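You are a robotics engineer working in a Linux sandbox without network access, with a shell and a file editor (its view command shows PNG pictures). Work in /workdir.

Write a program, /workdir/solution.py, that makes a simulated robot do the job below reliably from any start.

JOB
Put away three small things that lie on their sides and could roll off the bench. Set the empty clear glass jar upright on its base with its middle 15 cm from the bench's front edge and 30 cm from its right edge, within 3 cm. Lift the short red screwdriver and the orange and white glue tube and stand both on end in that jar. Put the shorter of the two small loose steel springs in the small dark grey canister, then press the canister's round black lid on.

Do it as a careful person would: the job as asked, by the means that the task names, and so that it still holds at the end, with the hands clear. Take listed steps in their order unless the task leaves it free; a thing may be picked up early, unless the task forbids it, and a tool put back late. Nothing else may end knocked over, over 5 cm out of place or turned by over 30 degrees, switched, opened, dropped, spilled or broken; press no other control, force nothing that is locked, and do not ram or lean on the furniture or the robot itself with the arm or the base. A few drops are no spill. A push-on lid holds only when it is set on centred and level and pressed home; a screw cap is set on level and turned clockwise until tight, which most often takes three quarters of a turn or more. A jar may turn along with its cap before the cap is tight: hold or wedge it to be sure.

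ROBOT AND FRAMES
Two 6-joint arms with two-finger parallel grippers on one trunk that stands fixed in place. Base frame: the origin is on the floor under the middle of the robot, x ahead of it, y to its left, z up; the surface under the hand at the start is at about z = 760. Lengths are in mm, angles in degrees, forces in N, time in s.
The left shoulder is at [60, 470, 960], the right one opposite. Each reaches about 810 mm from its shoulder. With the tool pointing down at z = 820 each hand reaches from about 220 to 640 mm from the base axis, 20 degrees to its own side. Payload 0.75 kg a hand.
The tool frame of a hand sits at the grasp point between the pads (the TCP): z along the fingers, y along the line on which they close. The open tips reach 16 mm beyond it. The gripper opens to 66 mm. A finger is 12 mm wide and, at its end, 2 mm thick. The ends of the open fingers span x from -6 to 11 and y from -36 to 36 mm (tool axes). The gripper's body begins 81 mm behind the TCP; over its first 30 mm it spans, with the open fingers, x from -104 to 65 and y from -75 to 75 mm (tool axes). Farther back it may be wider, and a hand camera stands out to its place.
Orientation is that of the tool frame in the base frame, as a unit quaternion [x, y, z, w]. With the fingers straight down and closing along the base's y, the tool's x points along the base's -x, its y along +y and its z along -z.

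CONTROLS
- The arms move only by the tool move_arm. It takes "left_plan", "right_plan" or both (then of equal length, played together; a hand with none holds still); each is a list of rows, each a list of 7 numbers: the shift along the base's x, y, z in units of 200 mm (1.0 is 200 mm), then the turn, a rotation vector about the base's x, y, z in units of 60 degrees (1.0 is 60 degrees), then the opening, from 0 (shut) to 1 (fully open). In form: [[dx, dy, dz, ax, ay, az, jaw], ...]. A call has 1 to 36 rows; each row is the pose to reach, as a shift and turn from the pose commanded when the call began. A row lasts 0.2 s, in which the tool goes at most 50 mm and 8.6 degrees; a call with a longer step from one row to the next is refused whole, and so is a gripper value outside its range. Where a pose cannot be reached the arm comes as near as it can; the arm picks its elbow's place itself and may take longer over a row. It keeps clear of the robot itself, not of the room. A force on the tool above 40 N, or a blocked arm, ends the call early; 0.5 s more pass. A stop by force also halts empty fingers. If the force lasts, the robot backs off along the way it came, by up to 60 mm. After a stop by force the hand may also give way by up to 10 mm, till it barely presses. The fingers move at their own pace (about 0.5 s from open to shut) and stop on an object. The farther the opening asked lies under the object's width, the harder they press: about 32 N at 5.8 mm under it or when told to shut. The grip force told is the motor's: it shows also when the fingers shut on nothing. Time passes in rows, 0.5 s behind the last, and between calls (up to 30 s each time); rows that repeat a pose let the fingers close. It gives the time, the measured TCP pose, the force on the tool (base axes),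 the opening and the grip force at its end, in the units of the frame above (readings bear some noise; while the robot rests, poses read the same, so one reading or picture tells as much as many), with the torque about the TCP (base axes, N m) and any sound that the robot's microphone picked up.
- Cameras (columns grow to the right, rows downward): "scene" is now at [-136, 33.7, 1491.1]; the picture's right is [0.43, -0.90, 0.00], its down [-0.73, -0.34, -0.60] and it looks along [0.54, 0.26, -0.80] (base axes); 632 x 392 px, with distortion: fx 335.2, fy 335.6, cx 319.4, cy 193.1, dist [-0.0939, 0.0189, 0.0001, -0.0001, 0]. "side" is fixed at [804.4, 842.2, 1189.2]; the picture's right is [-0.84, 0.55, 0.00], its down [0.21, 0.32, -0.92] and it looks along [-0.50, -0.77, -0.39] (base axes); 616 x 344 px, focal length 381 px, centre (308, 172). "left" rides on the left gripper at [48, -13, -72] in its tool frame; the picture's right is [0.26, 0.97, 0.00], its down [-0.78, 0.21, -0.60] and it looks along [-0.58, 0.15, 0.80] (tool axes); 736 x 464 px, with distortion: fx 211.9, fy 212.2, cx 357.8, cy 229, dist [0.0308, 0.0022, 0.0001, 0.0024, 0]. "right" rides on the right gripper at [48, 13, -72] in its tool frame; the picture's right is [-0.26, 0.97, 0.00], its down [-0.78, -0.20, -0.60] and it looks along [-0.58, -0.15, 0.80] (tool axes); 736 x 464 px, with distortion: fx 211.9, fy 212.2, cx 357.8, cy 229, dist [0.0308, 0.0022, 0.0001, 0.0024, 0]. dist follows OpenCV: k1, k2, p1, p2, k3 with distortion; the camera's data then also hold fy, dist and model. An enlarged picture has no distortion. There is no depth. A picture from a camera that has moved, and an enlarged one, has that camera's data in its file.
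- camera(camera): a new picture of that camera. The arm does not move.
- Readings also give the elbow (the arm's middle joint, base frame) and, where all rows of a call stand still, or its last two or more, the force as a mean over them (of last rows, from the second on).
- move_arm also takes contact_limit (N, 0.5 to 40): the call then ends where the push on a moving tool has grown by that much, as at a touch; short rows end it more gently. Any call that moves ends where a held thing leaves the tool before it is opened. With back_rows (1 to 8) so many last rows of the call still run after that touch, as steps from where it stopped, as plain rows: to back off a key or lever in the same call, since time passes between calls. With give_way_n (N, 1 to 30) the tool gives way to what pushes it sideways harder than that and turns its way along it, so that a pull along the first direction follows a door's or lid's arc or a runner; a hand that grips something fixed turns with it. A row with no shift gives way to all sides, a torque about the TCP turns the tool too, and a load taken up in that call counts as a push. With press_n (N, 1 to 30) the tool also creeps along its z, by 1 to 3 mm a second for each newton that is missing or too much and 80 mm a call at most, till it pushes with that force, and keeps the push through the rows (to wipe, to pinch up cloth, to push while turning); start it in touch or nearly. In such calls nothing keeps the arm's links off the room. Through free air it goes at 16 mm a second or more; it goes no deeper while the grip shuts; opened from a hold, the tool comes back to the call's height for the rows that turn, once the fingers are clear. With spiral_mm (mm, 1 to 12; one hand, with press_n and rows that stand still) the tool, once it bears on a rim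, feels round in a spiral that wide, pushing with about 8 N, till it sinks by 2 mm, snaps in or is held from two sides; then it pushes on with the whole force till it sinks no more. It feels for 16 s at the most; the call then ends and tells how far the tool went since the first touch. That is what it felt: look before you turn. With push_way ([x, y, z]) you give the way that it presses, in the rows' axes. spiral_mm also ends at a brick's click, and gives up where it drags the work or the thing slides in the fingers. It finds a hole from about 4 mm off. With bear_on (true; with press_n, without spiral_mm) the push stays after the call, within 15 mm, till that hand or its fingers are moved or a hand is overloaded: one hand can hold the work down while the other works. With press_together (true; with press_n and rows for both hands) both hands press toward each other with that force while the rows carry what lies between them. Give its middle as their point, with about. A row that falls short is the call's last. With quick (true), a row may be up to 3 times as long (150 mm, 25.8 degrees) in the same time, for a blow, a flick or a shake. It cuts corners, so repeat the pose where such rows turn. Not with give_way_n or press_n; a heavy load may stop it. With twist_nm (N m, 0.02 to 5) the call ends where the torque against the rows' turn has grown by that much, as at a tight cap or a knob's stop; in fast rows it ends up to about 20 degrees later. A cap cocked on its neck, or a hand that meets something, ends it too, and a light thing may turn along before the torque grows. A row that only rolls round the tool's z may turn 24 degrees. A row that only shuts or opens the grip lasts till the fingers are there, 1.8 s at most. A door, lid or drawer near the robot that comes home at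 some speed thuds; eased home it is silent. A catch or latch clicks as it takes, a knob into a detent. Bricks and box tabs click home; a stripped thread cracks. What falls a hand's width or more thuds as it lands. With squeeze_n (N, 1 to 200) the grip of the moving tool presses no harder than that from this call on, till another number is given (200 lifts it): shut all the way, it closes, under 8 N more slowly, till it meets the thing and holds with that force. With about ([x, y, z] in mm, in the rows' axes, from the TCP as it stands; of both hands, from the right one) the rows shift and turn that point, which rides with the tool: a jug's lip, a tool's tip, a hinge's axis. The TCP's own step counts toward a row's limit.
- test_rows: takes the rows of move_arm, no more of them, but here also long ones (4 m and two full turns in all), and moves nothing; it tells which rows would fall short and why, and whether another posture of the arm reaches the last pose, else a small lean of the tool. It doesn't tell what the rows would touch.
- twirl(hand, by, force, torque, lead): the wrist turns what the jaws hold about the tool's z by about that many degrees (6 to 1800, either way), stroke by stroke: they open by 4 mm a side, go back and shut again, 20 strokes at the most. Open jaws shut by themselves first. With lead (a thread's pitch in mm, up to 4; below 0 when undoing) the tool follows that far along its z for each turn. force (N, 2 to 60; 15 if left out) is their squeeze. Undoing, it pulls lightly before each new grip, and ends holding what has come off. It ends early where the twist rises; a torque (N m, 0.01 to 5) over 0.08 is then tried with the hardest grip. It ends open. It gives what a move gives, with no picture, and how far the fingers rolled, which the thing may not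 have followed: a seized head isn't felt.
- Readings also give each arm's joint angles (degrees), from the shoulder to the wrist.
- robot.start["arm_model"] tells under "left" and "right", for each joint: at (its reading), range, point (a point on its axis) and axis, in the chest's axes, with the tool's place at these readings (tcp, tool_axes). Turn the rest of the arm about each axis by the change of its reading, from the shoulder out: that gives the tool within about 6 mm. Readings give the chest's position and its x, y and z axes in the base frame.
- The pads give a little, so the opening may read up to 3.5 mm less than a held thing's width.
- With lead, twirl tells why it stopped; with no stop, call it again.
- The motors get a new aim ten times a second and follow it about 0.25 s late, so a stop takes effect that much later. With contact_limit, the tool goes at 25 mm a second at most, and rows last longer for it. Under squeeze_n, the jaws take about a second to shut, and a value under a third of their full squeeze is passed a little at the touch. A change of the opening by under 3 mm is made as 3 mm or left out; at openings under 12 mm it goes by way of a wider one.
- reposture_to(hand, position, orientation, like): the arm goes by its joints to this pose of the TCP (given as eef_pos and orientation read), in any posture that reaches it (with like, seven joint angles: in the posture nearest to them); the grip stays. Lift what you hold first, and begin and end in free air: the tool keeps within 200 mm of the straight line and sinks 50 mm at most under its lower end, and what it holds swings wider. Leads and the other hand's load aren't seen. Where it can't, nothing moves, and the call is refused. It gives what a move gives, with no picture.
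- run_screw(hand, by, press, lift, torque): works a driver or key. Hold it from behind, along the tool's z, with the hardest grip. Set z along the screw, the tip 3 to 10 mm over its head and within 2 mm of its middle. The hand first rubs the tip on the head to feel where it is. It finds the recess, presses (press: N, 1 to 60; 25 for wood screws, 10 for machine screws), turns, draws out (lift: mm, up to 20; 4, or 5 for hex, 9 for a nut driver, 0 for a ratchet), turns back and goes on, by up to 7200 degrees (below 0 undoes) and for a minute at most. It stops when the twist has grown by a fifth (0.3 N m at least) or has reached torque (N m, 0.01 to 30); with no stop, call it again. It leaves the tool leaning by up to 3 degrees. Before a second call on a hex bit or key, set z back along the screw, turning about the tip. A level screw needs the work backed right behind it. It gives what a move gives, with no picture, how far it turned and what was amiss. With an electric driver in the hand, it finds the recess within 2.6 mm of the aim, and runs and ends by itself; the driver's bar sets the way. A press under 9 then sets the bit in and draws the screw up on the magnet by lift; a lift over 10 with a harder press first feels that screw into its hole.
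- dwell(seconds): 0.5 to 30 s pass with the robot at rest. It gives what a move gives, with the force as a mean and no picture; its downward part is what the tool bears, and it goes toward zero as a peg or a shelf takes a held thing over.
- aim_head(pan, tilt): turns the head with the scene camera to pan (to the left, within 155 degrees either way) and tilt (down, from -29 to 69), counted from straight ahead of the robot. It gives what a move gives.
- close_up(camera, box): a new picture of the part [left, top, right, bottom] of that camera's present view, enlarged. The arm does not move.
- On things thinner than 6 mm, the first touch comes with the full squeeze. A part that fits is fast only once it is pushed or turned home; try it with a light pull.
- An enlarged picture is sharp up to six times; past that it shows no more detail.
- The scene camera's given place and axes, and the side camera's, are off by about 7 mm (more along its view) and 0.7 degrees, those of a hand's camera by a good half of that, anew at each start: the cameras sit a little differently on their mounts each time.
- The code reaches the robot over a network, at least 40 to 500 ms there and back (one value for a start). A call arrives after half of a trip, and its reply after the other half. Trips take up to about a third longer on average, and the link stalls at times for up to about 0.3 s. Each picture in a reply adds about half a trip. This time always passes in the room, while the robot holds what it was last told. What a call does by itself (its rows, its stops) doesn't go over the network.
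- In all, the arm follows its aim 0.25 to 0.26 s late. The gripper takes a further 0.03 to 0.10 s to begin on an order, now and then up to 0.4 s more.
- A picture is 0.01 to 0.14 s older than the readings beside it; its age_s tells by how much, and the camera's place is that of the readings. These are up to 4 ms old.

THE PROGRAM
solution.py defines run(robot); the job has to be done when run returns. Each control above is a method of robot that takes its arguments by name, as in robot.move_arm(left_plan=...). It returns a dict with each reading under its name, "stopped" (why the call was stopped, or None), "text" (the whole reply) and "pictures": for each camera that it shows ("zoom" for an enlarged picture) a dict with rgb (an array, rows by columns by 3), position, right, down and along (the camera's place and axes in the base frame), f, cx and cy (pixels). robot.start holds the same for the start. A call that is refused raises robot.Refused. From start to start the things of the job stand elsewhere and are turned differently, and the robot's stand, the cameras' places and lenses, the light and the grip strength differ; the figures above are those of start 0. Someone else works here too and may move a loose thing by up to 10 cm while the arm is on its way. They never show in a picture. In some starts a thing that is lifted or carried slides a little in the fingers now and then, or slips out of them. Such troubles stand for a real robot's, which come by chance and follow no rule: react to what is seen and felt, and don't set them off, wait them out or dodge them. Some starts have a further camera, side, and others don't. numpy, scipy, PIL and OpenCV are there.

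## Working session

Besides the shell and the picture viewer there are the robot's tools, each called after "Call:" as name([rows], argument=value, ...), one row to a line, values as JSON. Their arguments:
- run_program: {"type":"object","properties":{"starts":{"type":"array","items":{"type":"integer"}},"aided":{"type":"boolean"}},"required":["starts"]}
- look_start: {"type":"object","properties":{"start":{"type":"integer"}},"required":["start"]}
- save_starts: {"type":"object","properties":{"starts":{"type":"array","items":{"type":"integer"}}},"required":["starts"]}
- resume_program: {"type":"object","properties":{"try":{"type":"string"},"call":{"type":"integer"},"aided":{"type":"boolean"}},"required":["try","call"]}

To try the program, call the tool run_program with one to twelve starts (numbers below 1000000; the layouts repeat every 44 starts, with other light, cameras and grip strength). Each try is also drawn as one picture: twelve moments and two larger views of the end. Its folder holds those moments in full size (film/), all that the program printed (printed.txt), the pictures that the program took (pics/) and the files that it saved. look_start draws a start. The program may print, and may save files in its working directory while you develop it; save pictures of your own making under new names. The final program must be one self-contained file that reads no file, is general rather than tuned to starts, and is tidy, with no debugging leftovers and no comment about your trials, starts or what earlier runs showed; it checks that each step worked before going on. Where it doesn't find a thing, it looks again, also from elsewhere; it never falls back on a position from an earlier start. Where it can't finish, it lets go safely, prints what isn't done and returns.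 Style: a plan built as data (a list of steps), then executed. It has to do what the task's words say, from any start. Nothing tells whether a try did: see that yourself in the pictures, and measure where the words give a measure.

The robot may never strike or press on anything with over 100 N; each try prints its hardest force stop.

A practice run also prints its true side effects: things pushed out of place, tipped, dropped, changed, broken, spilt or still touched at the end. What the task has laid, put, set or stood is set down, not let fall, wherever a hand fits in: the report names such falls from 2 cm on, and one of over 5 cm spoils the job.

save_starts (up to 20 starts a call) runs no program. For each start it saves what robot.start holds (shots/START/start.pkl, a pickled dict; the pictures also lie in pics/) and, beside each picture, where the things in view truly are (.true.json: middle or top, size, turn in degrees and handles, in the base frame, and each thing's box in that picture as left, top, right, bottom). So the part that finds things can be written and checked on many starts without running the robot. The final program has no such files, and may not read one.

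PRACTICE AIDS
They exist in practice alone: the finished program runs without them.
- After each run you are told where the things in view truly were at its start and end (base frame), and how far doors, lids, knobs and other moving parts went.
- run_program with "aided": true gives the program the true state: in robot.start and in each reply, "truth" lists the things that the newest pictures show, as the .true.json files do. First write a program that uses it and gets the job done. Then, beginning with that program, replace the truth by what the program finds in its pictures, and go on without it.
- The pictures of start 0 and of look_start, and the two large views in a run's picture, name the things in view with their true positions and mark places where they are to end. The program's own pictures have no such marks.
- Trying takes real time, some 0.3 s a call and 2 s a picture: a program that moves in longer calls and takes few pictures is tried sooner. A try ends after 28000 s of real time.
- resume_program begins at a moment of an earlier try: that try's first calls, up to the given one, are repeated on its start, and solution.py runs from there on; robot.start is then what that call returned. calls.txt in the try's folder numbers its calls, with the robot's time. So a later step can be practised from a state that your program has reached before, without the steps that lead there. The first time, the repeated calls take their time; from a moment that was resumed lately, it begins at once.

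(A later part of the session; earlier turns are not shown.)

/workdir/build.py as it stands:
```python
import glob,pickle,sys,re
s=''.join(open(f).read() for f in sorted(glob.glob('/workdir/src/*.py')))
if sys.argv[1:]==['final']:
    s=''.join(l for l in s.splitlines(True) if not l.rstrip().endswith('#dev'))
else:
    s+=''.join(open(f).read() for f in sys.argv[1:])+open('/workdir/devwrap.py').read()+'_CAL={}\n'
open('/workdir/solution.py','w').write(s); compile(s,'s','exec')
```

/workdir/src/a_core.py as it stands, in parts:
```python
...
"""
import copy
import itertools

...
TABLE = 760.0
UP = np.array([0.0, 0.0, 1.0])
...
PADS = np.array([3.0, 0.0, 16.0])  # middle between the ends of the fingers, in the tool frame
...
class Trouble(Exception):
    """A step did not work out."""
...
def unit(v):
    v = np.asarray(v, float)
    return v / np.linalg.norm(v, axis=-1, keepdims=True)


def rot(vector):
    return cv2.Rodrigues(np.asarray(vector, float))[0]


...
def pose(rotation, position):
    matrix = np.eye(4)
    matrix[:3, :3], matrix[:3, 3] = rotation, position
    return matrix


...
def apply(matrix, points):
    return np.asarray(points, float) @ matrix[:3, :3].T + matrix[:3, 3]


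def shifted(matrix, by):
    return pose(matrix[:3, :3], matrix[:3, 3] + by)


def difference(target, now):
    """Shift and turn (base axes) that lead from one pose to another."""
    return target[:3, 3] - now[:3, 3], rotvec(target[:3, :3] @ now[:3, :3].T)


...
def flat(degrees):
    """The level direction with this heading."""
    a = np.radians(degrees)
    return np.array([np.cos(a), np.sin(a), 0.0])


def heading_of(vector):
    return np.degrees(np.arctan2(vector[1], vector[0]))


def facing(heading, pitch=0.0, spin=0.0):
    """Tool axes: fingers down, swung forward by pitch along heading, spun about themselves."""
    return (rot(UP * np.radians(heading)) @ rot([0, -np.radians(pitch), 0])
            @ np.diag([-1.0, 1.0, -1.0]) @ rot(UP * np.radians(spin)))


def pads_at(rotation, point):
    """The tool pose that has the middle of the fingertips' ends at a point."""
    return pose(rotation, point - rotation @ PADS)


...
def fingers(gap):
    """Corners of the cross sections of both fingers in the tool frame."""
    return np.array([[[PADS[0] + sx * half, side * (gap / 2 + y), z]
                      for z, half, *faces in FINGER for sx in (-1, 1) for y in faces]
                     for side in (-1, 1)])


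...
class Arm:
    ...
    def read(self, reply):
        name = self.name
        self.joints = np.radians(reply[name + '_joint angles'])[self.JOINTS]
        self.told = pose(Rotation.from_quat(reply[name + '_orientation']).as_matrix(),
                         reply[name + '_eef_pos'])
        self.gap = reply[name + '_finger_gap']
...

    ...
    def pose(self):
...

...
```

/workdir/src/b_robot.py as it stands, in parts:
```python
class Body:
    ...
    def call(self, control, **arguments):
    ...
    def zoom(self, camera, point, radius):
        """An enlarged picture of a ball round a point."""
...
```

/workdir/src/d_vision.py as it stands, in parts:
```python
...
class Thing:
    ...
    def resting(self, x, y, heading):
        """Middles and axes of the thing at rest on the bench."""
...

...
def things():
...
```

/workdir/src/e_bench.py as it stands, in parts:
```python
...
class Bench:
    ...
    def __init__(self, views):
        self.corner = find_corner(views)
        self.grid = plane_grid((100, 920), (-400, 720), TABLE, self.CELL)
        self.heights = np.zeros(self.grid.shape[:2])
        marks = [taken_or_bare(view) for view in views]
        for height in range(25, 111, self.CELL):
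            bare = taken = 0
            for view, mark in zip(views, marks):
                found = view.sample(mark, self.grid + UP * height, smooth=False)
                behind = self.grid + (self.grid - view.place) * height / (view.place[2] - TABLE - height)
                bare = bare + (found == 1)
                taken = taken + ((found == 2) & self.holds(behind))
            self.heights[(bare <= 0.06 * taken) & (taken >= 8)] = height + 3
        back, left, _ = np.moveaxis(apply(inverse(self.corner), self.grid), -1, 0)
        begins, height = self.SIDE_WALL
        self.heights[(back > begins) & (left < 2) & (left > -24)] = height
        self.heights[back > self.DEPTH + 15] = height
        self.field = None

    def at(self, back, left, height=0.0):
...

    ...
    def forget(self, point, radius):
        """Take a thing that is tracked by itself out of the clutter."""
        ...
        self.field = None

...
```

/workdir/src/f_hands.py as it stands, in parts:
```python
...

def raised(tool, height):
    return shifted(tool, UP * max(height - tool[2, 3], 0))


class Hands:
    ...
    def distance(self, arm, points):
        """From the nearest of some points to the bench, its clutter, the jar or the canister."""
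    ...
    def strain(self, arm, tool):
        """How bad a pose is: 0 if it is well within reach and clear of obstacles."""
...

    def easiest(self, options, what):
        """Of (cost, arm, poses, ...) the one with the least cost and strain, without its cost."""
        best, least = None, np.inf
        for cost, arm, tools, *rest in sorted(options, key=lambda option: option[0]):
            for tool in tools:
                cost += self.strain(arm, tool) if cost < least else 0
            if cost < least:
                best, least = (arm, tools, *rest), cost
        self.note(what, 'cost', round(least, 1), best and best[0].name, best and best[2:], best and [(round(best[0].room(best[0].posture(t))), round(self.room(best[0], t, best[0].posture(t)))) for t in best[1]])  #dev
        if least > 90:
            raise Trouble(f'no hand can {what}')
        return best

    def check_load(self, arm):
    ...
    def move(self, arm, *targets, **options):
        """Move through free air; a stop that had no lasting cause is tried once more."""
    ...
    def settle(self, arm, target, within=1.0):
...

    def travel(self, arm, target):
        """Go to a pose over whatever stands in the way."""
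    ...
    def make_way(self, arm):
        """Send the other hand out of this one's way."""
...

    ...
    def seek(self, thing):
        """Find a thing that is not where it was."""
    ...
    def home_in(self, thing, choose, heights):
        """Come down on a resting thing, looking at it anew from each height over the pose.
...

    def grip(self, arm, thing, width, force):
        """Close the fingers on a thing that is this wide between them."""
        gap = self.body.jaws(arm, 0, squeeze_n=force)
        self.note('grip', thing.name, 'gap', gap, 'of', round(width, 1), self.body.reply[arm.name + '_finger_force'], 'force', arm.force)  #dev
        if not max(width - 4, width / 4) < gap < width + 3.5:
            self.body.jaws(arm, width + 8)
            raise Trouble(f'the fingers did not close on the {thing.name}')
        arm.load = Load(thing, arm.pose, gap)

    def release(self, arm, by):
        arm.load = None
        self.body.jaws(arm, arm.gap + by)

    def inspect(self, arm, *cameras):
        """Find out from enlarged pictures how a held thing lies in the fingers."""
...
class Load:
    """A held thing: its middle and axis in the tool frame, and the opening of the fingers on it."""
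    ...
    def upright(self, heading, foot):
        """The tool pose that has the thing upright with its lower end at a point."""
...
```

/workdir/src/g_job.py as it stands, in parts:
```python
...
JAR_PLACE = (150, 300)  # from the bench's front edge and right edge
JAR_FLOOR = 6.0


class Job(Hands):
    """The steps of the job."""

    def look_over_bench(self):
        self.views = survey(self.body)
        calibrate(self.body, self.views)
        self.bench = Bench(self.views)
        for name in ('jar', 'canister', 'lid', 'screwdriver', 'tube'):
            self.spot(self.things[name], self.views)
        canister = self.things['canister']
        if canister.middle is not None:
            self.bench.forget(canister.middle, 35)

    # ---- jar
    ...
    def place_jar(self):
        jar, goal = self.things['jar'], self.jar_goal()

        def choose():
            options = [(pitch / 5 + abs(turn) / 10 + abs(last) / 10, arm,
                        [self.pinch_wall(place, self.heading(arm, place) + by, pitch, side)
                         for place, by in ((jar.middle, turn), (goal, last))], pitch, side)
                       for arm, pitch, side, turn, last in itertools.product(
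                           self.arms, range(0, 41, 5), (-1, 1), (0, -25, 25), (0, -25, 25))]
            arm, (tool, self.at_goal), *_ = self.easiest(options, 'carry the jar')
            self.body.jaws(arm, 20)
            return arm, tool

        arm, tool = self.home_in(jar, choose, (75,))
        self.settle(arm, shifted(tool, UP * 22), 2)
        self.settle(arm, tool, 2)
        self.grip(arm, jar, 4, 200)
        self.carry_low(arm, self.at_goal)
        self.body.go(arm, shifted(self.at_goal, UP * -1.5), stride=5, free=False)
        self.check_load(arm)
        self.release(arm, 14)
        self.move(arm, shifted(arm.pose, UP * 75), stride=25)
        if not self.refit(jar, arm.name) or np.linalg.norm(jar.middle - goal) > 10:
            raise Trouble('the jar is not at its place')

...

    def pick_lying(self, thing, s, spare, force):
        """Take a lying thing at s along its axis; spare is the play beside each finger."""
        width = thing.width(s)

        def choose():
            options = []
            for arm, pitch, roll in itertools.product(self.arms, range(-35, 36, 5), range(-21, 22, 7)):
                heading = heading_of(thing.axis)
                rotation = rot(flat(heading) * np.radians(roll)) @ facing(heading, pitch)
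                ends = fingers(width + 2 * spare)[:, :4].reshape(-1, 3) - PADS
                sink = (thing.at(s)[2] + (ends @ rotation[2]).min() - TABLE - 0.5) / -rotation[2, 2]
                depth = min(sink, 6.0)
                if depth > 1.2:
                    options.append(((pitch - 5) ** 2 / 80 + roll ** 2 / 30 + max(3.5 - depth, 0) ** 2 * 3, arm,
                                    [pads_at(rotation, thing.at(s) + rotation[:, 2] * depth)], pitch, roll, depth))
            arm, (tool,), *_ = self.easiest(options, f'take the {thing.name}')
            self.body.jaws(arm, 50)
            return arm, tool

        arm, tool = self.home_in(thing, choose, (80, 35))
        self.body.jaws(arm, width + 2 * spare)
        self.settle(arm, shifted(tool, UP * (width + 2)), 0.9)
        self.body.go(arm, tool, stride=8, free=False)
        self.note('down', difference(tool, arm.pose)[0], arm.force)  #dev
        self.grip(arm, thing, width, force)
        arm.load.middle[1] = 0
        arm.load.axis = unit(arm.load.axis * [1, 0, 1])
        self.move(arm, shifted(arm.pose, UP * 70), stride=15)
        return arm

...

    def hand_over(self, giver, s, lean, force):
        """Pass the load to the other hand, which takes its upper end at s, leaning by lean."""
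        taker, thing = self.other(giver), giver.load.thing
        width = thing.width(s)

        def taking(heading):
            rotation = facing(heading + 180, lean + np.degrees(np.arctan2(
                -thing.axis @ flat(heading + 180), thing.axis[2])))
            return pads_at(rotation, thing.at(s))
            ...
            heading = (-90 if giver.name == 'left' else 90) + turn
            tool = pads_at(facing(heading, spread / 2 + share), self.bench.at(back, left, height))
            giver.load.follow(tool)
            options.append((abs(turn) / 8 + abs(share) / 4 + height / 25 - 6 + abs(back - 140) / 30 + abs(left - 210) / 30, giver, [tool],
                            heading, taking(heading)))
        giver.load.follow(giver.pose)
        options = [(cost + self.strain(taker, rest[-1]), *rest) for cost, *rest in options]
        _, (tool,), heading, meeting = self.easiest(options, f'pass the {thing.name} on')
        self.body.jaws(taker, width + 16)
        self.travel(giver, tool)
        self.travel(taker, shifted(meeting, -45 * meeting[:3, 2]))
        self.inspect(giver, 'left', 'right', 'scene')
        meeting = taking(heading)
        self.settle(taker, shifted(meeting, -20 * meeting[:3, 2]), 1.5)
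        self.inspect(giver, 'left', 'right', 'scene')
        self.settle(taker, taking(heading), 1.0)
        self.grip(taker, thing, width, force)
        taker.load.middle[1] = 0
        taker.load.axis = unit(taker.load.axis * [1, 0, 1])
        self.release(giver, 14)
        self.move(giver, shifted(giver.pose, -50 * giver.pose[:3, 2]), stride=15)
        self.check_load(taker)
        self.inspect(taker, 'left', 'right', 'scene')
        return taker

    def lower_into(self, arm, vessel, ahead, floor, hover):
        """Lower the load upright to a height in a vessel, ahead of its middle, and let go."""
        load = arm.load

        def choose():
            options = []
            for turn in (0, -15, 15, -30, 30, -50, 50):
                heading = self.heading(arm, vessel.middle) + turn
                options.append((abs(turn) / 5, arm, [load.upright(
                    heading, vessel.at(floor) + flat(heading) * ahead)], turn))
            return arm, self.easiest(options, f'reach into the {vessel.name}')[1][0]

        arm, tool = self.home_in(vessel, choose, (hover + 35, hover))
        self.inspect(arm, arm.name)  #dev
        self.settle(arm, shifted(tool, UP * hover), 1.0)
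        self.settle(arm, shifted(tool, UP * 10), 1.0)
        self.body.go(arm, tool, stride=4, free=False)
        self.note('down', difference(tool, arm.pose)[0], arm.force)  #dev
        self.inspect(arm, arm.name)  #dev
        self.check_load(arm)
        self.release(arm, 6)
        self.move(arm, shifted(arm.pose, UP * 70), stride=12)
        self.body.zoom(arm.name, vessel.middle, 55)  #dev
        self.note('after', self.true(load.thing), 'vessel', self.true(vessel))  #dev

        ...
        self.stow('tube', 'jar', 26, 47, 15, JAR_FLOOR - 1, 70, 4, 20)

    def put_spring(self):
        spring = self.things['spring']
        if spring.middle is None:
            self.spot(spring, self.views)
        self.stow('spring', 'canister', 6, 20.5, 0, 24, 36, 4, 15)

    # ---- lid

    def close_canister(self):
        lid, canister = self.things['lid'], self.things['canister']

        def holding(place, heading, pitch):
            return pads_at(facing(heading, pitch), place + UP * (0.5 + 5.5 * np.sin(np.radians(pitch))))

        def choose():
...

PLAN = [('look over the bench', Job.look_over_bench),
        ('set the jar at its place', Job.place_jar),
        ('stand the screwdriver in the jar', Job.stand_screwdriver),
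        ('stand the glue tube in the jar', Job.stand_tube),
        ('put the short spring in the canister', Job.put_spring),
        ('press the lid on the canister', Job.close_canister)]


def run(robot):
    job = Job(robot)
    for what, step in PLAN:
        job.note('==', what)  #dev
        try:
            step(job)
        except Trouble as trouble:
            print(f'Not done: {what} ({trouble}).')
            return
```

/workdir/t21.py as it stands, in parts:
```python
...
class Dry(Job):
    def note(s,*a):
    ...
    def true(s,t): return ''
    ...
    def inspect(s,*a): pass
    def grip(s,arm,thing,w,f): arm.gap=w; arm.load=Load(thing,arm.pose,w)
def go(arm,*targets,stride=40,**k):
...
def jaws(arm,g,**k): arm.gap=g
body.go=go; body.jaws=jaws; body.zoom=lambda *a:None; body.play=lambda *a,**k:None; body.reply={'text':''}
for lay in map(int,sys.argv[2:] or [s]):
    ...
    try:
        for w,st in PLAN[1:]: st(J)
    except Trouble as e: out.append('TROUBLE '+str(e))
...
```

```bash
cd /workdir && export OMP_NUM_THREADS=1 && python3 - <<'EOF'
p='src/e_bench.py'; s=open(p).read()
s=s.replace("for height in range(25, 111, self.CELL):","for height in range(5, 111, self.CELL):")
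open(p,'w').write(s)
p='src/f_hands.py'; s=open(p).read()
s=s.replace('''    def easiest(self, options, what):
        """Of (cost, arm, poses, ...) the one with the least cost and strain, without its cost."""
        best, least = None, np.inf
''','''    def easiest(self, options, what, limit=90):
        """Of (cost, arm, poses, ...) the one with the least cost and strain, without its cost."""
        best, least = None, limit
''')
s=s.replace('''        if least > 90:
            raise Trouble(f'no hand can {what}')''','''        if best is None:
            raise Unreachable(f'no hand can {what}')''')
s=s.replace('''def raised(tool, height):''','''class Unreachable(Trouble):
    """No pose for a step is within reach and clear of obstacles."""


def raised(tool, height):''')
open(p,'w').write(s)
p='src/g_job.py'; s=open(p).read()
s=s.replace('''        canister = self.things['canister']
        if canister.middle is not None:
            self.bench.forget(canister.middle, 35)
''','''        for name in ('jar', 'canister', 'lid'):
            if self.things[name].middle is not None:
                self.bench.forget(self.things[name].middle, self.things[name].radius + 18)
''')
old=s[s.index('    def pick_lying('):s.index('    def hand_over(')]
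new='''    def grasps(self, arm, thing, errand):
        """Options for taking a lying thing from above, its lower end towards the hand's camera."""
        heading, point = heading_of(thing.axis), thing.at(errand.pick)
        ends = fingers(thing.width(errand.pick) + 2 * errand.play)[:, :4].reshape(-1, 3) - PADS
        for pitch, roll in itertools.product(range(-35, 36, 5), range(-21, 22, 7)):
            rotation = rot(flat(heading) * np.radians(roll)) @ facing(heading, pitch)
            depth = min((point[2] + (ends @ rotation[2]).min() - TABLE - 0.5) / -rotation[2, 2], 6.0)
            if depth > 1.2:
                yield ((pitch - 10) ** 2 / 80 + roll ** 2 / 30 + 3 * max(3.5 - depth, 0) ** 2, arm,
                       [pads_at(rotation, point + rotation[:, 2] * depth)], pitch, roll)

    def can_take(self, arm, thing, errand):
        try:
            return bool(self.easiest(self.grasps(arm, thing, errand), f'take the {thing.name}', 40))
        except Unreachable:
            return False

    def pick_lying(self, arm, thing, errand):
        width = thing.width(errand.pick)
        self.body.jaws(arm, 50)
        choose = lambda: (arm, self.easiest(self.grasps(arm, thing, errand), f'take the {thing.name}')[1][0])
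        _, tool = self.home_in(thing, choose, (80, 35))
        self.body.jaws(arm, width + 2 * errand.play)
        self.settle(arm, shifted(tool, UP * (width + 2)), 0.9)
        self.body.go(arm, tool, stride=8, free=False)
        self.note('down', difference(tool, arm.pose)[0], arm.force)  #dev
        self.grip(arm, thing, width, errand.force)
        self.move(arm, shifted(arm.pose, UP * 70), stride=15)

    def lay_down(self, arm, errand):
        """Lay the load on a bare part of the bench where the other hand takes it easily."""
        load, other = arm.load, self.other(arm)
        thing, options = load.thing, []
        others = [one for one in self.things.values() if one.middle is not None and one is not thing]
        for back, left in itertools.product(range(80, 260, 25), range(70, 400, 25)):
            spot = self.bench.at(back, left, 2)
            room = min([self.bench.distance(spot[None])[0]] + [one.distance(spot[None])[0] for one in others])
            if room < thing.extent + 12:
                continue
            for turn, roll in itertools.product((0, -30, 30, -60, 60), (0, -10, 10, -20, 20)):
                heading = self.heading(other, spot) + turn
                middle, axis = thing.resting(spot[0], spot[1], np.radians(heading))
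                pitch = np.degrees(np.arcsin(axis[2]) + np.arctan2(load.axis[2], -load.axis[0]))
                rotation = rot(flat(heading) * np.radians(roll)) @ facing(heading, pitch)
                tool = pose(rotation, middle - rotation @ load.middle)
                ends = fingers(arm.gap + 5)[:, :4].reshape(-1, 3)
                sunk = max(TABLE - apply(tool, ends)[:, 2].min(), 0)
                cost = max(70 - room, 0) / 4 + max(130 - back, 0) / 10 + abs(turn) / 15 + abs(roll) / 4 + 4 * sunk
                options.append((cost, arm, [shifted(tool, UP * sunk)], middle, axis, pads_at(facing(heading, 10), spot)))
        options = [(cost + self.strain(other, rest[-1]), *rest) for cost, *rest in options[:]]
        _, (tool,), middle, axis, _ = self.easiest(options, f'lay the {thing.name} down')
        self.make_way(arm)
        self.travel(arm, shifted(tool, UP * 70))
        self.settle(arm, shifted(tool, UP * 10), 2)
        self.body.go(arm, tool, stride=4, free=False)
        self.check_load(arm)
        self.release(arm, 6)
        self.body.call('dwell', seconds=1.5)
        self.move(arm, shifted(arm.pose, UP * 70), stride=12)
        thing.middle, thing.axis = middle, axis

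'''
s=s.replace(old,new)
s=s.replace("        self.body.jaws(taker, width + 16)\n        self.travel(giver, tool)","        self.body.jaws(taker, width + 16)\n        self.travel(giver, tool)")
s=s.replace('''        taker.load.middle[1] = 0
        taker.load.axis = unit(taker.load.axis * [1, 0, 1])
''','')
s=s.replace('''        arm.load.middle[1] = 0
        self.move(arm, shifted(arm.pose, UP * 70), stride=15)
        self.inspect(arm, arm.name)  #dev''','''        self.move(arm, shifted(arm.pose, UP * 70), stride=15)
        self.inspect(arm, arm.name)  #dev''')
old=s[s.index('    def lower_into('):s.index('    # ---- lid')]
new='''    def ways_in(self, arm, vessel, errand):
        """(cost, heading, foot) for the ways in which a hand may bring a thing into its vessel."""
        usual = self.heading(arm, vessel.middle)
        inside = [one for one in self.things.values() if one is not vessel and one.middle is not None
                  and one.axis[2] > 0.6 and vessel.distance(one.at(10)[None])[0] == 0]
        if inside:
            away = heading_of(vessel.middle - inside[0].at(16))
            return [(0, away, vessel.at(errand.floor) + flat(away) * errand.aside)]
        return [(abs(turn) / 8, usual + turn, vessel.at(errand.floor) - flat(usual + turn) * errand.aside)
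                for turn in (0, -15, 15, -30, 30, -50, 50, -75, 75)]

    def lower_into(self, arm, vessel, errand):
        """Lower the load upright into a vessel and let go."""
        load = arm.load

        def choose():
            options = [(cost, arm, [load.upright(heading, foot)], round(heading))
                       for cost, heading, foot in self.ways_in(arm, vessel, errand)]
            return arm, self.easiest(options, f'reach into the {vessel.name}')[1][0]

        hover = vessel.length - errand.floor + 8
        arm, tool = self.home_in(vessel, choose, (hover + 35, hover))
        self.inspect(arm, arm.name)  #dev
        self.settle(arm, shifted(tool, UP * hover), 1.0)
        self.settle(arm, shifted(tool, UP * 10), 1.0)
        self.body.go(arm, tool, stride=4, free=False)
        self.note('down', difference(tool, arm.pose)[0], arm.force)  #dev
        self.inspect(arm, arm.name)  #dev
        self.check_load(arm)
        self.release(arm, 6)
        self.move(arm, shifted(arm.pose, UP * 70), stride=12)
        self.body.zoom(arm.name, vessel.middle, 55)  #dev
        self.note('after', self.true(load.thing), 'vessel', self.true(vessel))  #dev

    def stow(self, errand):
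        """One hand picks the thing up; the other takes its upper end and lowers it into its vessel."""
        thing, vessel = self.things[errand.thing], self.things[errand.vessel]
        if thing.middle is None and not self.spot(thing, self.views):
            self.seek(thing)
        direct = {arm: self.can_take(self.other(arm), thing, errand) for arm in self.arms}
        options = [(cost + errand.stiff * (lean - 10) + (0 if direct[arm] else 20), arm,
                    [pads_at(facing(heading, lean), foot + UP * errand.hold)], lean)
                   for arm in self.arms for cost, heading, foot in self.ways_in(arm, vessel, errand)
                   for lean in range(12, 46, 3)]
        taker, _, lean = self.easiest(options, f'reach into the {vessel.name}')
        giver = self.other(taker)
        if not direct[taker] and self.can_take(taker, thing, errand) or not direct[taker] and thing.middle[1] > 200:
            self.pick_lying(taker, thing, errand)
            self.lay_down(taker, errand)
        self.pick_lying(giver, thing, errand)
        self.hand_over(giver, errand.hold, lean, errand.force)
        self.lower_into(taker, vessel, errand)

'''
s=s.replace(old,new)
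s=s.replace('''class Job(Hands):''','''# How a lying thing goes into a vessel. Along its axis: where it is picked and where it is then
# held. Then the play beside each finger at the pick, the grip force, the height over the vessel's
# base and the distance from its middle at which it is let go, and how little the hand may lean.
Errand = collections.namedtuple('Errand', 'thing vessel pick hold play force floor aside stiff')


class Job(Hands):''')
s=s.replace('''PLAN = [('look over the bench', Job.look_over_bench),
        ('set the jar at its place', Job.place_jar),
        ('stand the screwdriver in the jar', Job.stand_screwdriver),
        ('stand the glue tube in the jar', Job.stand_tube),
        ('put the short spring in the canister', Job.put_spring),
''','''PLAN = [('look over the bench', Job.look_over_bench),
        ('set the jar at its place', Job.place_jar),
        ('stand the screwdriver in the jar', Job.stow,
         Errand('screwdriver', 'jar', 42, 67, 3.5, 200, 5, 11.5, 0.25)),
        ('stand the glue tube in the jar', Job.stow,
         Errand('tube', 'jar', 26, 47, 4, 20, 5, 14, 1.5)),
        ('put the short spring in the canister', Job.stow,
         Errand('spring', 'canister', 6, 20.5, 4, 15, 24, 0, 0.8)),
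''')
s=s.replace("for what, step in PLAN:","for what, step, *details in PLAN:").replace("step(job)","step(job, *details)")
s=s.replace("        self.grip(arm, jar, 4, 200)","        self.grip(arm, jar, 4, 200, centred=False)")
s=s.replace("JAR_FLOOR = 6.0\n","")
open(p,'w').write(s)
p='src/f_hands.py'; s=open(p).read()
s=s.replace("    def grip(self, arm, thing, width, force):","    def grip(self, arm, thing, width, force, centred=True):")
s=s.replace('''        arm.load = Load(thing, arm.pose, gap)

    def release''','''        arm.load = Load(thing, arm.pose, gap)
        if centred:
            arm.load.middle[1], arm.load.axis = 0, unit(arm.load.axis * [1, 0, 1])

    def release''')
open(p,'w').write(s)
p='src/a_core.py'; s=open(p).read()
s=s.replace("import copy\n","import collections\nimport copy\n")
open(p,'w').write(s)
EOF
sed -i 's/for w,st in PLAN\[1:\]: st(J)/for w,st,*d in PLAN[1:]: st(J,*d)/; s/def grip(s,arm,thing,w,f)/def grip(s,arm,thing,w,f,**k)/; s/body.go=go;/body.call=lambda *a,**k:None; body.go=go;/; s/B.forget(np.array(T0\[.canister.\]\[.centre.\]),35)/B.forget(np.array(T0["canister"]["centre"]),35); B.forget(np.array(T0["glass jar"]["centre"]),49); B.forget(sh+[320,-110,760],36)/' t21.py; (python3 t21.py 0 > /tmp/a.txt; python3 t21.py 7 >> /tmp/a.txt ) & python3 t21.py 24; python3 t21.py 36; wait; cat /tmp/a.txt
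```

```text
24 25 s: carry the jar cost 24.2 right (40, 1) [(31, 30), (19, 41)] | find a way for the jar cost 17.0 right (18, 0) [(33, 53), (28, 99), (21, 57)] | take the screwdriver cost 40 None None None | take the screwdriver cost 24.9 left (5, -7) [(17, 19)] | reach into the glass jar cost 11.9 right (45,) [(26, 57)] | take the screwdriver cost 24.9 left (5, -7) [(17, 19)] | pass the screwdriver on cost 1.0 left [(40, 54)] | reach into the glass jar cost 3.2 right (57,) [(26, 57)] | take the glue tube cost 40 None None None | take the glue tube cost 14.3 left (10, 14) [(24, 19)] | reach into the glass jar cost 26.3 left (12,) [(26, 44)] | take the glue tube cost 14.3 left (10, 14) [(24, 19)] | take the glue tube cost 14.3 left (10, 14) [(24, 19)] | lay the glue tube down cost 19.5 left [(29, 40)] | take the glue tube cost 2.3 right (20, 0) [(29, 54)] | pass the glue tube on cost 1.0 right [(43, 44)] | reach into the glass jar cost 3.3 left (55,) [(26, 44)] | take the short spring cost 40 None None None | take the short spring cost 40 None None None | reach into the canister cost 22.0 left (12,) [(45, 19)] | take the short spring cost 40 None None None | take the short spring cost 60.3 left (5, 0) [(9, 15)] | !! room left [16. 60. 43. -2. 74. 41.] | !! room left [16. 61. 43. -2. 74. 41.] | !! room left [16. 60. 43. -2. 75. 41.] | lay the short spring down cost 25.5 left [(24, 38)] | take the short spring cost 5.3 right (10, 0) [(26, 54)] | pass the short spring on cost 1.0 right [(42, 30)] | reach into the canister cost 0.4 left (-50,) [(45, 19)] | bring the lid to the canister cost 26.6 right (35, 0) [(39, 43), (21, 52)]
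36 13 s: carry the jar cost 4.4 left (20, -1) [(30, 39), (50, 42)] | find a way for the jar cost 3.6 left (18, 0) [(32, 78), (43, 104), (51, 51)] | take the screwdriver cost 40 None None None | take the screwdriver cost 4.6 left (5, -7) [(27, 19)] | reach into the glass jar cost 18.2 right (45,) [(22, 57)] | take the screwdriver cost 4.6 left (5, -7) [(27, 19)] | pass the screwdriver on cost 2.0 left [(33, 73)] | reach into the glass jar cost 9.5 right (64,) [(22, 57)] | take the glue tube cost 40 None None None | take the glue tube cost 7.9 left (5, 14) [(31, 18)] | reach into the glass jar cost 23.0 left (12,) [(40, 44)] | take the glue tube cost 7.9 left (5, 14) [(31, 18)] | take the glue tube cost 7.9 left (5, 14) [(31, 18)] | lay the glue tube down cost 14.8 left [(29, 52)] | take the glue tube cost 1.6 right (20, 0) [(30, 41)] | pass the glue tube on cost 1.0 right [(42, 42)] | reach into the glass jar cost 0.0 left (62,) [(40, 44)] | take the short spring cost 40 None None None | take the short spring cost 14.8 left (0, 0) [(21, 18)] | reach into the canister cost 10.4 right (15,) [(37, 19)] | take the short spring cost 14.8 left (0, 0) [(21, 18)] | pass the short spring on cost 0.4 left [(51, 87)] | reach into the canister cost 6.2 right (1,) [(38, 31)] | bring the lid to the canister cost 13.6 right (30, -30) [(40, 27), (43, 18)]
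0 13 s: carry the jar cost 12.1 left (30, -1) [(24, 34), (48, 31)] | find a way for the jar cost 7.4 left (18, 0) [(26, 73), (39, 81), (50, 39)] | take the screwdriver cost 40 None None None | take the screwdriver cost 2.4 left (10, -7) [(29, 20)] | reach into the glass jar cost 7.3 right (36,) [(29, 60)] | take the screwdriver cost 2.4 left (10, -7) [(29, 20)] | pass the screwdriver on cost 1.0 left [(32, 58)] | reach into the glass jar cost 0.8 right (63,) [(29, 60)] | take the glue tube cost 40 None None None | take the glue tube cost 7.0 left (5, 14) [(31, 21)] | reach into the glass jar cost 23.0 left (12,) [(34, 44)] | take the glue tube cost 7.0 left (5, 14) [(31, 21)] | take the glue tube cost 7.0 left (5, 14) [(31, 21)] | lay the glue tube down cost 13.0 left [(26, 21)] | take the glue tube cost 1.4 right (15, 0) [(29, 34)] | pass the glue tube on cost 1.0 right [(49, 21)] | reach into the glass jar cost 0.0 left (61,) [(34, 44)] | take the short spring cost 40 None None None | take the short spring cost 11.7 left (10, 0) [(23, 16)] | reach into the canister cost 1.6 right (12,) [(40, 60)] | take the short spring cost 11.7 left (10, 0) [(23, 16)] | pass the short spring on cost 1.0 left [(51, 107)] | reach into the canister cost 0.0 right (68,) [(40, 60)] | bring the lid to the canister cost 0.0 right (0, 0) [(35, 36), (34, 63)]
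7 24 s: carry the jar cost 7.6 left (30, -1) [(28, 34), (43, 29)] | find a way for the jar cost 4.1 left (18, 0) [(30, 72), (43, 69), (43, 37)] | take the screwdriver cost 40 None None None | take the screwdriver cost 6.3 left (5, -7) [(27, 17)] | reach into the glass jar cost 20.5 left (12,) [(51, 51)] | take the screwdriver cost 6.3 left (5, -7) [(27, 17)] | take the screwdriver cost 6.3 left (5, -7) [(27, 17)] | lay the screwdriver down cost 14.4 left [(29, 49)] | take the screwdriver cost 1.5 right (20, 0) [(30, 51)] | pass the screwdriver on cost 1.0 right [(41, 36)] | reach into the glass jar cost 0.0 left (-45,) [(51, 51)] | take the glue tube cost 40 None None None | take the glue tube cost 7.7 left (10, 14) [(32, 18)] | reach into the glass jar cost 23.0 left (12,) [(45, 44)] | take the glue tube cost 7.7 left (10, 14) [(32, 18)] | take the glue tube cost 7.7 left (10, 14) [(32, 18)] | lay the glue tube down cost 16.2 left [(27, 46)] | take the glue tube cost 1.7 right (20, 0) [(30, 48)] | pass the glue tube on cost 1.0 right [(42, 38)] | reach into the glass jar cost 0.0 left (-45,) [(45, 44)] | take the short spring cost 40 None None None | take the short spring cost 12.1 left (5, 0) [(24, 15)] | reach into the canister cost 21.6 left (12,) [(48, 45)] | take the short spring cost 12.1 left (5, 0) [(24, 15)] | take the short spring cost 12.1 left (5, 0) [(24, 15)] | lay the short spring down cost 18.0 left [(23, 54)] | take the short spring cost 4.8 right (15, 0) [(29, 51)] | pass the short spring on cost 1.0 right [(42, 40)] | reach into the canister cost 0.0 left (-55,) [(48, 45)] | bring the lid to the canister cost 13.4 left (25, 0) [(25, 51), (37, 30)]
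```

```bash
cd /workdir && python3 build.py
```

```text
(no output)
```

Call:
run_program(starts=[0,7,24,36], aided=true)

```text
start 0: the program ran to its end; ended at 857 s after 510 calls; force stops 0; side effects: canister/cap is still touched; picture: runs/015_start0/film.png
truly, at the start (base frame, mm): glass jar middle [390.0, -63.0, 792.0], turned 9.0 degrees; workbench end top [300.0, 0.0, 760.0], turned -90.0 degrees; short screwdriver middle [582.0, 403.0, 770.0], turned -99.0 degrees; glue tube middle [585.0, 439.0, 767.0], turned 23.0 degrees; short spring middle [586.0, 304.0, 764.0], turned -69.0 degrees; canister middle [239.0, -21.0, 784.0], turned 135.0 degrees; soldering iron middle [409.0, 295.0, 837.0], turned 28.0 degrees; canister lid middle [320.0, -110.0, 763.0], turned -90.0 degrees; handle rest middle [289.0, 230.0, 808.0], turned -152.0 degrees; lid middle [542.0, -59.0, 824.0], turned -155.0 degrees; slip-joint pliers middle [405.0, 272.0, 768.0], turned -155.0 degrees; slip-joint pliers handle middle [395.0, 246.0, 768.0], turned to 0.0 degrees (shut 0.0, open 28.0); insulating tape middle [393.0, 408.0, 786.0], turned -90.0 degrees; flux jar middle [542.0, -59.0, 794.0], turned -155.0 degrees; cloth tape middle [479.0, 146.0, 784.0], turned -90.0 degrees; insulating tape middle [402.0, 395.0, 768.0], turned -90.0 degrees
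truly, at the end (base frame, mm): glass jar middle [357.0, 101.0, 792.0], turned 22.0 degrees; workbench end top [300.0, 0.0, 760.0], turned -90.0 degrees; short screwdriver middle [350.0, 90.0, 811.0], turned -134.0 degrees; glue tube middle [363.0, 112.0, 795.0], turned -103.0 degrees; short spring middle [236.0, -24.0, 777.0], turned -133.0 degrees; canister middle [235.0, -24.0, 784.0], turned 136.0 degrees; canister lid middle [236.0, -25.0, 867.0], turned -80.0 degrees; glue cap middle [363.0, 112.0, 771.0], turned -103.0 degrees; handle rest middle [289.0, 230.0, 808.0], turned -152.0 degrees; insulating tape middle [393.0, 408.0, 786.0], turned -90.0 degrees; lid middle [542.0, -59.0, 824.0], turned -155.0 degrees; cloth tape middle [479.0, 146.0, 784.0], turned -90.0 degrees; guitar string middle [351.0, 609.0, 767.0]; soldering iron middle [410.0, 295.0, 837.0], turned 28.0 degrees; long-nose pliers middle [468.0, 464.0, 766.0], turned -173.0 degrees; flux jar middle [542.0, -59.0, 794.0], turned -155.0 degrees
truly, parts that move: slip-joint pliers handle turns from 0 (shut) to 28 (open) degrees: 0 at the start, 0 to 0 on the way, 0 at the end; long-nose pliers handle turns from 0 (shut) to 28 (open) degrees: -0 at the start, -0 to -0 on the way, -0 at the end; sixth tuner key turns from 0 (shut) to 360 (open) degrees: -0 at the start, -0 to -0 on the way, -0 at the end; fifth tuner key turns from 0 (shut) to 360 (open) degrees: -0 at the start, -0 to -0 on the way, -0 at the end; fourth tuner key turns from 0 (shut) to 360 (open) degrees: -0 at the start, -0 to -0 on the way, -0 at the end; third tuner key turns from 0 (shut) to 360 (open) degrees: -0 at the start, -0 to -0 on the way, -0 at the end; second tuner key turns from 0 (shut) to 360 (open) degrees: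 -0 at the start, -0 to -0 on the way, -0 at the end; first tuner key turns from 0 (shut) to 360 (open) degrees: -0 at the start, -0 to -0 on the way, -0 at the end
Not done: press the lid on the canister (the canister did not stay in sight).
real s 707

start 7: the program ran to its end; ended at 707 s after 401 calls; force stops 0; side effects: stubby is still touched; picture: runs/015_start7/film.png
truly, at the start (base frame, mm): glass jar middle [441.0, -4.0, 792.0], turned 172.0 degrees; workbench end top [300.0, 50.0, 760.0], turned -90.0 degrees; short screwdriver middle [582.0, 453.0, 770.0], turned -99.0 degrees; glue tube middle [585.0, 489.0, 767.0], turned 23.0 degrees; short spring middle [586.0, 354.0, 764.0], turned -69.0 degrees; canister middle [294.0, 136.0, 784.0], turned 121.0 degrees; soldering iron middle [409.0, 345.0, 837.0], turned 28.0 degrees; handle rest middle [289.0, 280.0, 808.0], turned -152.0 degrees; insulating tape middle [393.0, 458.0, 786.0], turned -90.0 degrees; slip-joint pliers middle [405.0, 322.0, 768.0], turned -155.0 degrees; slip-joint pliers handle middle [395.0, 296.0, 768.0], turned to 0.0 degrees (shut 0.0, open 28.0); insulating tape middle [402.0, 445.0, 768.0], turned -90.0 degrees; tape scrap middle [447.0, 432.0, 766.0], turned -90.0 degrees; iron stand middle [494.0, 405.0, 807.0], turned -165.0 degrees; long-nose pliers handle middle [449.0, 498.0, 766.0], turned to -0.0 degrees (shut 0.0, open 28.0); cloth tape middle [479.0, 196.0, 784.0], turned -90.0 degrees
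truly, at the end (base frame, mm): glass jar middle [370.0, 150.0, 792.0], turned 180.0 degrees; workbench end top [300.0, 50.0, 760.0], turned -90.0 degrees; short screwdriver middle [362.0, 161.0, 914.0], turned 111.0 degrees; glue tube middle [585.0, 491.0, 767.0], turned 24.0 degrees; short spring middle [586.0, 354.0, 764.0], turned -69.0 degrees; canister middle [294.0, 136.0, 784.0], turned 121.0 degrees; soldering iron middle [409.0, 345.0, 837.0], turned 28.0 degrees; cloth tape middle [479.0, 196.0, 784.0], turned -90.0 degrees; handle rest middle [289.0, 280.0, 808.0], turned -152.0 degrees; slip-joint pliers handle middle [395.0, 296.0, 768.0], turned to 0.0 degrees (shut 0.0, open 28.0); slip-joint pliers middle [405.0, 322.0, 768.0], turned -155.0 degrees; long spring middle [506.0, 267.0, 764.0], turned -55.0 degrees; drilling block middle [566.0, 81.0, 802.0], turned -152.0 degrees; lid middle [542.0, -9.0, 824.0], turned -155.0 degrees; canister lid middle [320.0, -60.0, 763.0], turned -90.0 degrees; flux jar middle [542.0, -9.0, 794.0], turned -155.0 degrees
truly, parts that move: slip-joint pliers handle turns from 0 (shut) to 28 (open) degrees: 0 at the start, 0 to 0 on the way, 0 at the end; long-nose pliers handle turns from 0 (shut) to 28 (open) degrees: -0 at the start, -0 to -0 on the way, -0 at the end; sixth tuner key turns from 0 (shut) to 360 (open) degrees: -0 at the start, -0 to -0 on the way, -0 at the end; second tuner key turns from 0 (shut) to 360 (open) degrees: -0 at the start, -0 to -0 on the way, -0 at the end; first tuner key turns from 0 (shut) to 360 (open) degrees: -0 at the start, -0 to -0 on the way, -0 at the end; third tuner key turns from 0 (shut) to 360 (open) degrees: -0 at the start, -0 to -0 on the way, -0 at the end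; fourth tuner key turns from 0 (shut) to 360 (open) degrees: -0 at the start, -0 to -0 on the way, -0 at the end; fifth tuner key turns from 0 (shut) to 360 (open) degrees: -0 at the start, -0 to -0 on the way, -0 at the end
Not done: stand the screwdriver in the jar (the glass jar did not stay in sight).
real s 597

start 24: the program ran to its end; ended at 709 s after 398 calls; force stops 0; side effects: none; picture: runs/015_start24/film.png
truly, at the start (base frame, mm): glass jar middle [490.0, -50.0, 792.0], turned -90.0 degrees; workbench end top [350.0, 0.0, 760.0], turned -90.0 degrees; short screwdriver middle [632.0, 403.0, 770.0], turned -99.0 degrees; glue tube middle [635.0, 439.0, 767.0], turned 23.0 degrees; short spring middle [636.0, 304.0, 764.0], turned -69.0 degrees; canister middle [350.0, 121.0, 784.0], turned -13.0 degrees; canister lid middle [370.0, -110.0, 763.0], turned -90.0 degrees; soldering iron middle [459.0, 295.0, 837.0], turned 28.0 degrees; handle rest middle [339.0, 230.0, 808.0], turned -152.0 degrees; lid middle [592.0, -59.0, 824.0], turned -155.0 degrees; flux jar middle [592.0, -59.0, 794.0], turned -155.0 degrees; slip-joint pliers middle [455.0, 272.0, 768.0], turned -155.0 degrees; slip-joint pliers handle middle [445.0, 246.0, 768.0], turned to 0.0 degrees (shut 0.0, open 28.0); cloth tape middle [529.0, 146.0, 784.0], turned -90.0 degrees; drilling block middle [616.0, 31.0, 802.0], turned -152.0 degrees; insulating tape middle [443.0, 408.0, 786.0], turned -90.0 degrees
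truly, at the end (base frame, mm): glass jar middle [418.0, 102.0, 792.0], turned -69.0 degrees; workbench end top [350.0, 0.0, 760.0], turned -90.0 degrees; short screwdriver middle [410.0, 92.0, 807.0], turned -149.0 degrees; glue tube middle [641.0, 441.0, 767.0], turned 30.0 degrees; short spring middle [636.0, 304.0, 764.0], turned -69.0 degrees; canister middle [350.0, 121.0, 784.0], turned -13.0 degrees; glue cap middle [629.0, 462.0, 767.0], turned 30.0 degrees; gauge block middle [614.0, 428.0, 764.0], turned -164.0 degrees; second tuner key middle [668.0, 498.0, 795.0], turned to 0.0 degrees (shut 0.0, open 360.0); third tuner key middle [641.0, 511.0, 795.0], turned to 0.0 degrees (shut 0.0, open 360.0); first tuner key middle [695.0, 485.0, 795.0], turned to 0.0 degrees (shut 0.0, open 360.0); fourth tuner key middle [613.0, 524.0, 795.0], turned to -0.0 degrees (shut 0.0, open 360.0); pin puller middle [568.0, 431.0, 765.0], turned -156.0 degrees; fifth tuner key middle [586.0, 537.0, 795.0], turned to 0.0 degrees (shut 0.0, open 360.0); bit holder middle [638.0, 349.0, 764.0], turned -160.0 degrees; iron stand middle [544.0, 355.0, 807.0], turned -165.0 degrees
truly, parts that move: slip-joint pliers handle turns from 0 (shut) to 28 (open) degrees: 0 at the start, 0 to 0 on the way, 0 at the end; long-nose pliers handle turns from 0 (shut) to 28 (open) degrees: -0 at the start, -0 to -0 on the way, -0 at the end; sixth tuner key turns from 0 (shut) to 360 (open) degrees: -0 at the start, -0 to -0 on the way, -0 at the end; fifth tuner key turns from 0 (shut) to 360 (open) degrees: -0 at the start, -0 to -0 on the way, 0 at the end; second tuner key turns from 0 (shut) to 360 (open) degrees: -0 at the start, -0 to -0 on the way, 0 at the end; first tuner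 key turns from 0 (shut) to 360 (open) degrees: -0 at the start, -0 to -0 on the way, 0 at the end; third tuner key turns from 0 (shut) to 360 (open) degrees: -0 at the start, -0 to -0 on the way, 0 at the end; fourth tuner key turns from 0 (shut) to 360 (open) degrees: -0 at the start, -0 to -0 on the way, -0 at the end
Not done: stand the glue tube in the jar (the glue tube slipped out of the fingers).
real s 586

start 36: the program ran to its end; ended at 795 s after 367 calls; force stops 0; side effects: stubby is still touched; picture: runs/015_start36/film.png
truly, at the start (base frame, mm): glass jar middle [414.0, 19.0, 792.0], turned 111.0 degrees; workbench end top [300.0, 50.0, 760.0], turned -90.0 degrees; short screwdriver middle [582.0, 453.0, 770.0], turned -99.0 degrees; glue tube middle [585.0, 489.0, 767.0], turned 23.0 degrees; short spring middle [586.0, 354.0, 764.0], turned -69.0 degrees; canister middle [375.0, -86.0, 784.0], turned -145.0 degrees; soldering iron middle [409.0, 345.0, 837.0], turned 28.0 degrees; canister lid middle [320.0, -60.0, 763.0], turned -90.0 degrees; lid middle [542.0, -9.0, 824.0], turned -155.0 degrees; handle rest middle [289.0, 280.0, 808.0], turned -152.0 degrees; slip-joint pliers middle [405.0, 322.0, 768.0], turned -155.0 degrees; slip-joint pliers handle middle [395.0, 296.0, 768.0], turned to 0.0 degrees (shut 0.0, open 28.0); flux jar middle [542.0, -9.0, 794.0], turned -155.0 degrees; insulating tape middle [393.0, 458.0, 786.0], turned -90.0 degrees; insulating tape middle [402.0, 445.0, 768.0], turned -90.0 degrees; cloth tape middle [479.0, 196.0, 784.0], turned -90.0 degrees
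truly, at the end (base frame, mm): glass jar middle [360.0, 148.0, 792.0], turned 115.0 degrees; workbench end top [300.0, 50.0, 760.0], turned -90.0 degrees; short screwdriver middle [355.0, 141.0, 912.0], turned -139.0 degrees; glue tube middle [584.0, 491.0, 767.0], turned 23.0 degrees; short spring middle [586.0, 354.0, 764.0], turned -69.0 degrees; canister middle [375.0, -86.0, 784.0], turned -145.0 degrees; cloth tape middle [479.0, 196.0, 784.0], turned -90.0 degrees; handle rest middle [289.0, 280.0, 808.0], turned -152.0 degrees; soldering iron middle [409.0, 345.0, 837.0], turned 28.0 degrees; slip-joint pliers handle middle [395.0, 296.0, 768.0], turned to 0.0 degrees (shut 0.0, open 28.0); slip-joint pliers middle [405.0, 322.0, 768.0], turned -155.0 degrees; drilling block middle [566.0, 81.0, 802.0], turned -152.0 degrees; canister lid middle [320.0, -60.0, 763.0], turned -90.0 degrees; lid middle [542.0, -9.0, 824.0], turned -155.0 degrees; long spring middle [506.0, 267.0, 764.0], turned -55.0 degrees; insulating tape middle [393.0, 458.0, 786.0], turned -90.0 degrees
truly, parts that move: slip-joint pliers handle turns from 0 (shut) to 28 (open) degrees: 0 at the start, 0 to 0 on the way, 0 at the end; long-nose pliers handle turns from 0 (shut) to 28 (open) degrees: -0 at the start, -0 to -0 on the way, -0 at the end; sixth tuner key turns from 0 (shut) to 360 (open) degrees: -0 at the start, -0 to -0 on the way, -0 at the end; second tuner key turns from 0 (shut) to 360 (open) degrees: -0 at the start, -0 to -0 on the way, -0 at the end; first tuner key turns from 0 (shut) to 360 (open) degrees: -0 at the start, -0 to -0 on the way, -0 at the end; third tuner key turns from 0 (shut) to 360 (open) degrees: -0 at the start, -0 to -0 on the way, -0 at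 the end; fourth tuner key turns from 0 (shut) to 360 (open) degrees: -0 at the start, -0 to -0 on the way, -0 at the end; fifth tuner key turns from 0 (shut) to 360 (open) degrees: -0 at the start, -0 to -0 on the way, -0 at the end
Not done: stand the screwdriver in the jar (the glass jar did not stay in sight).
real s 617
```

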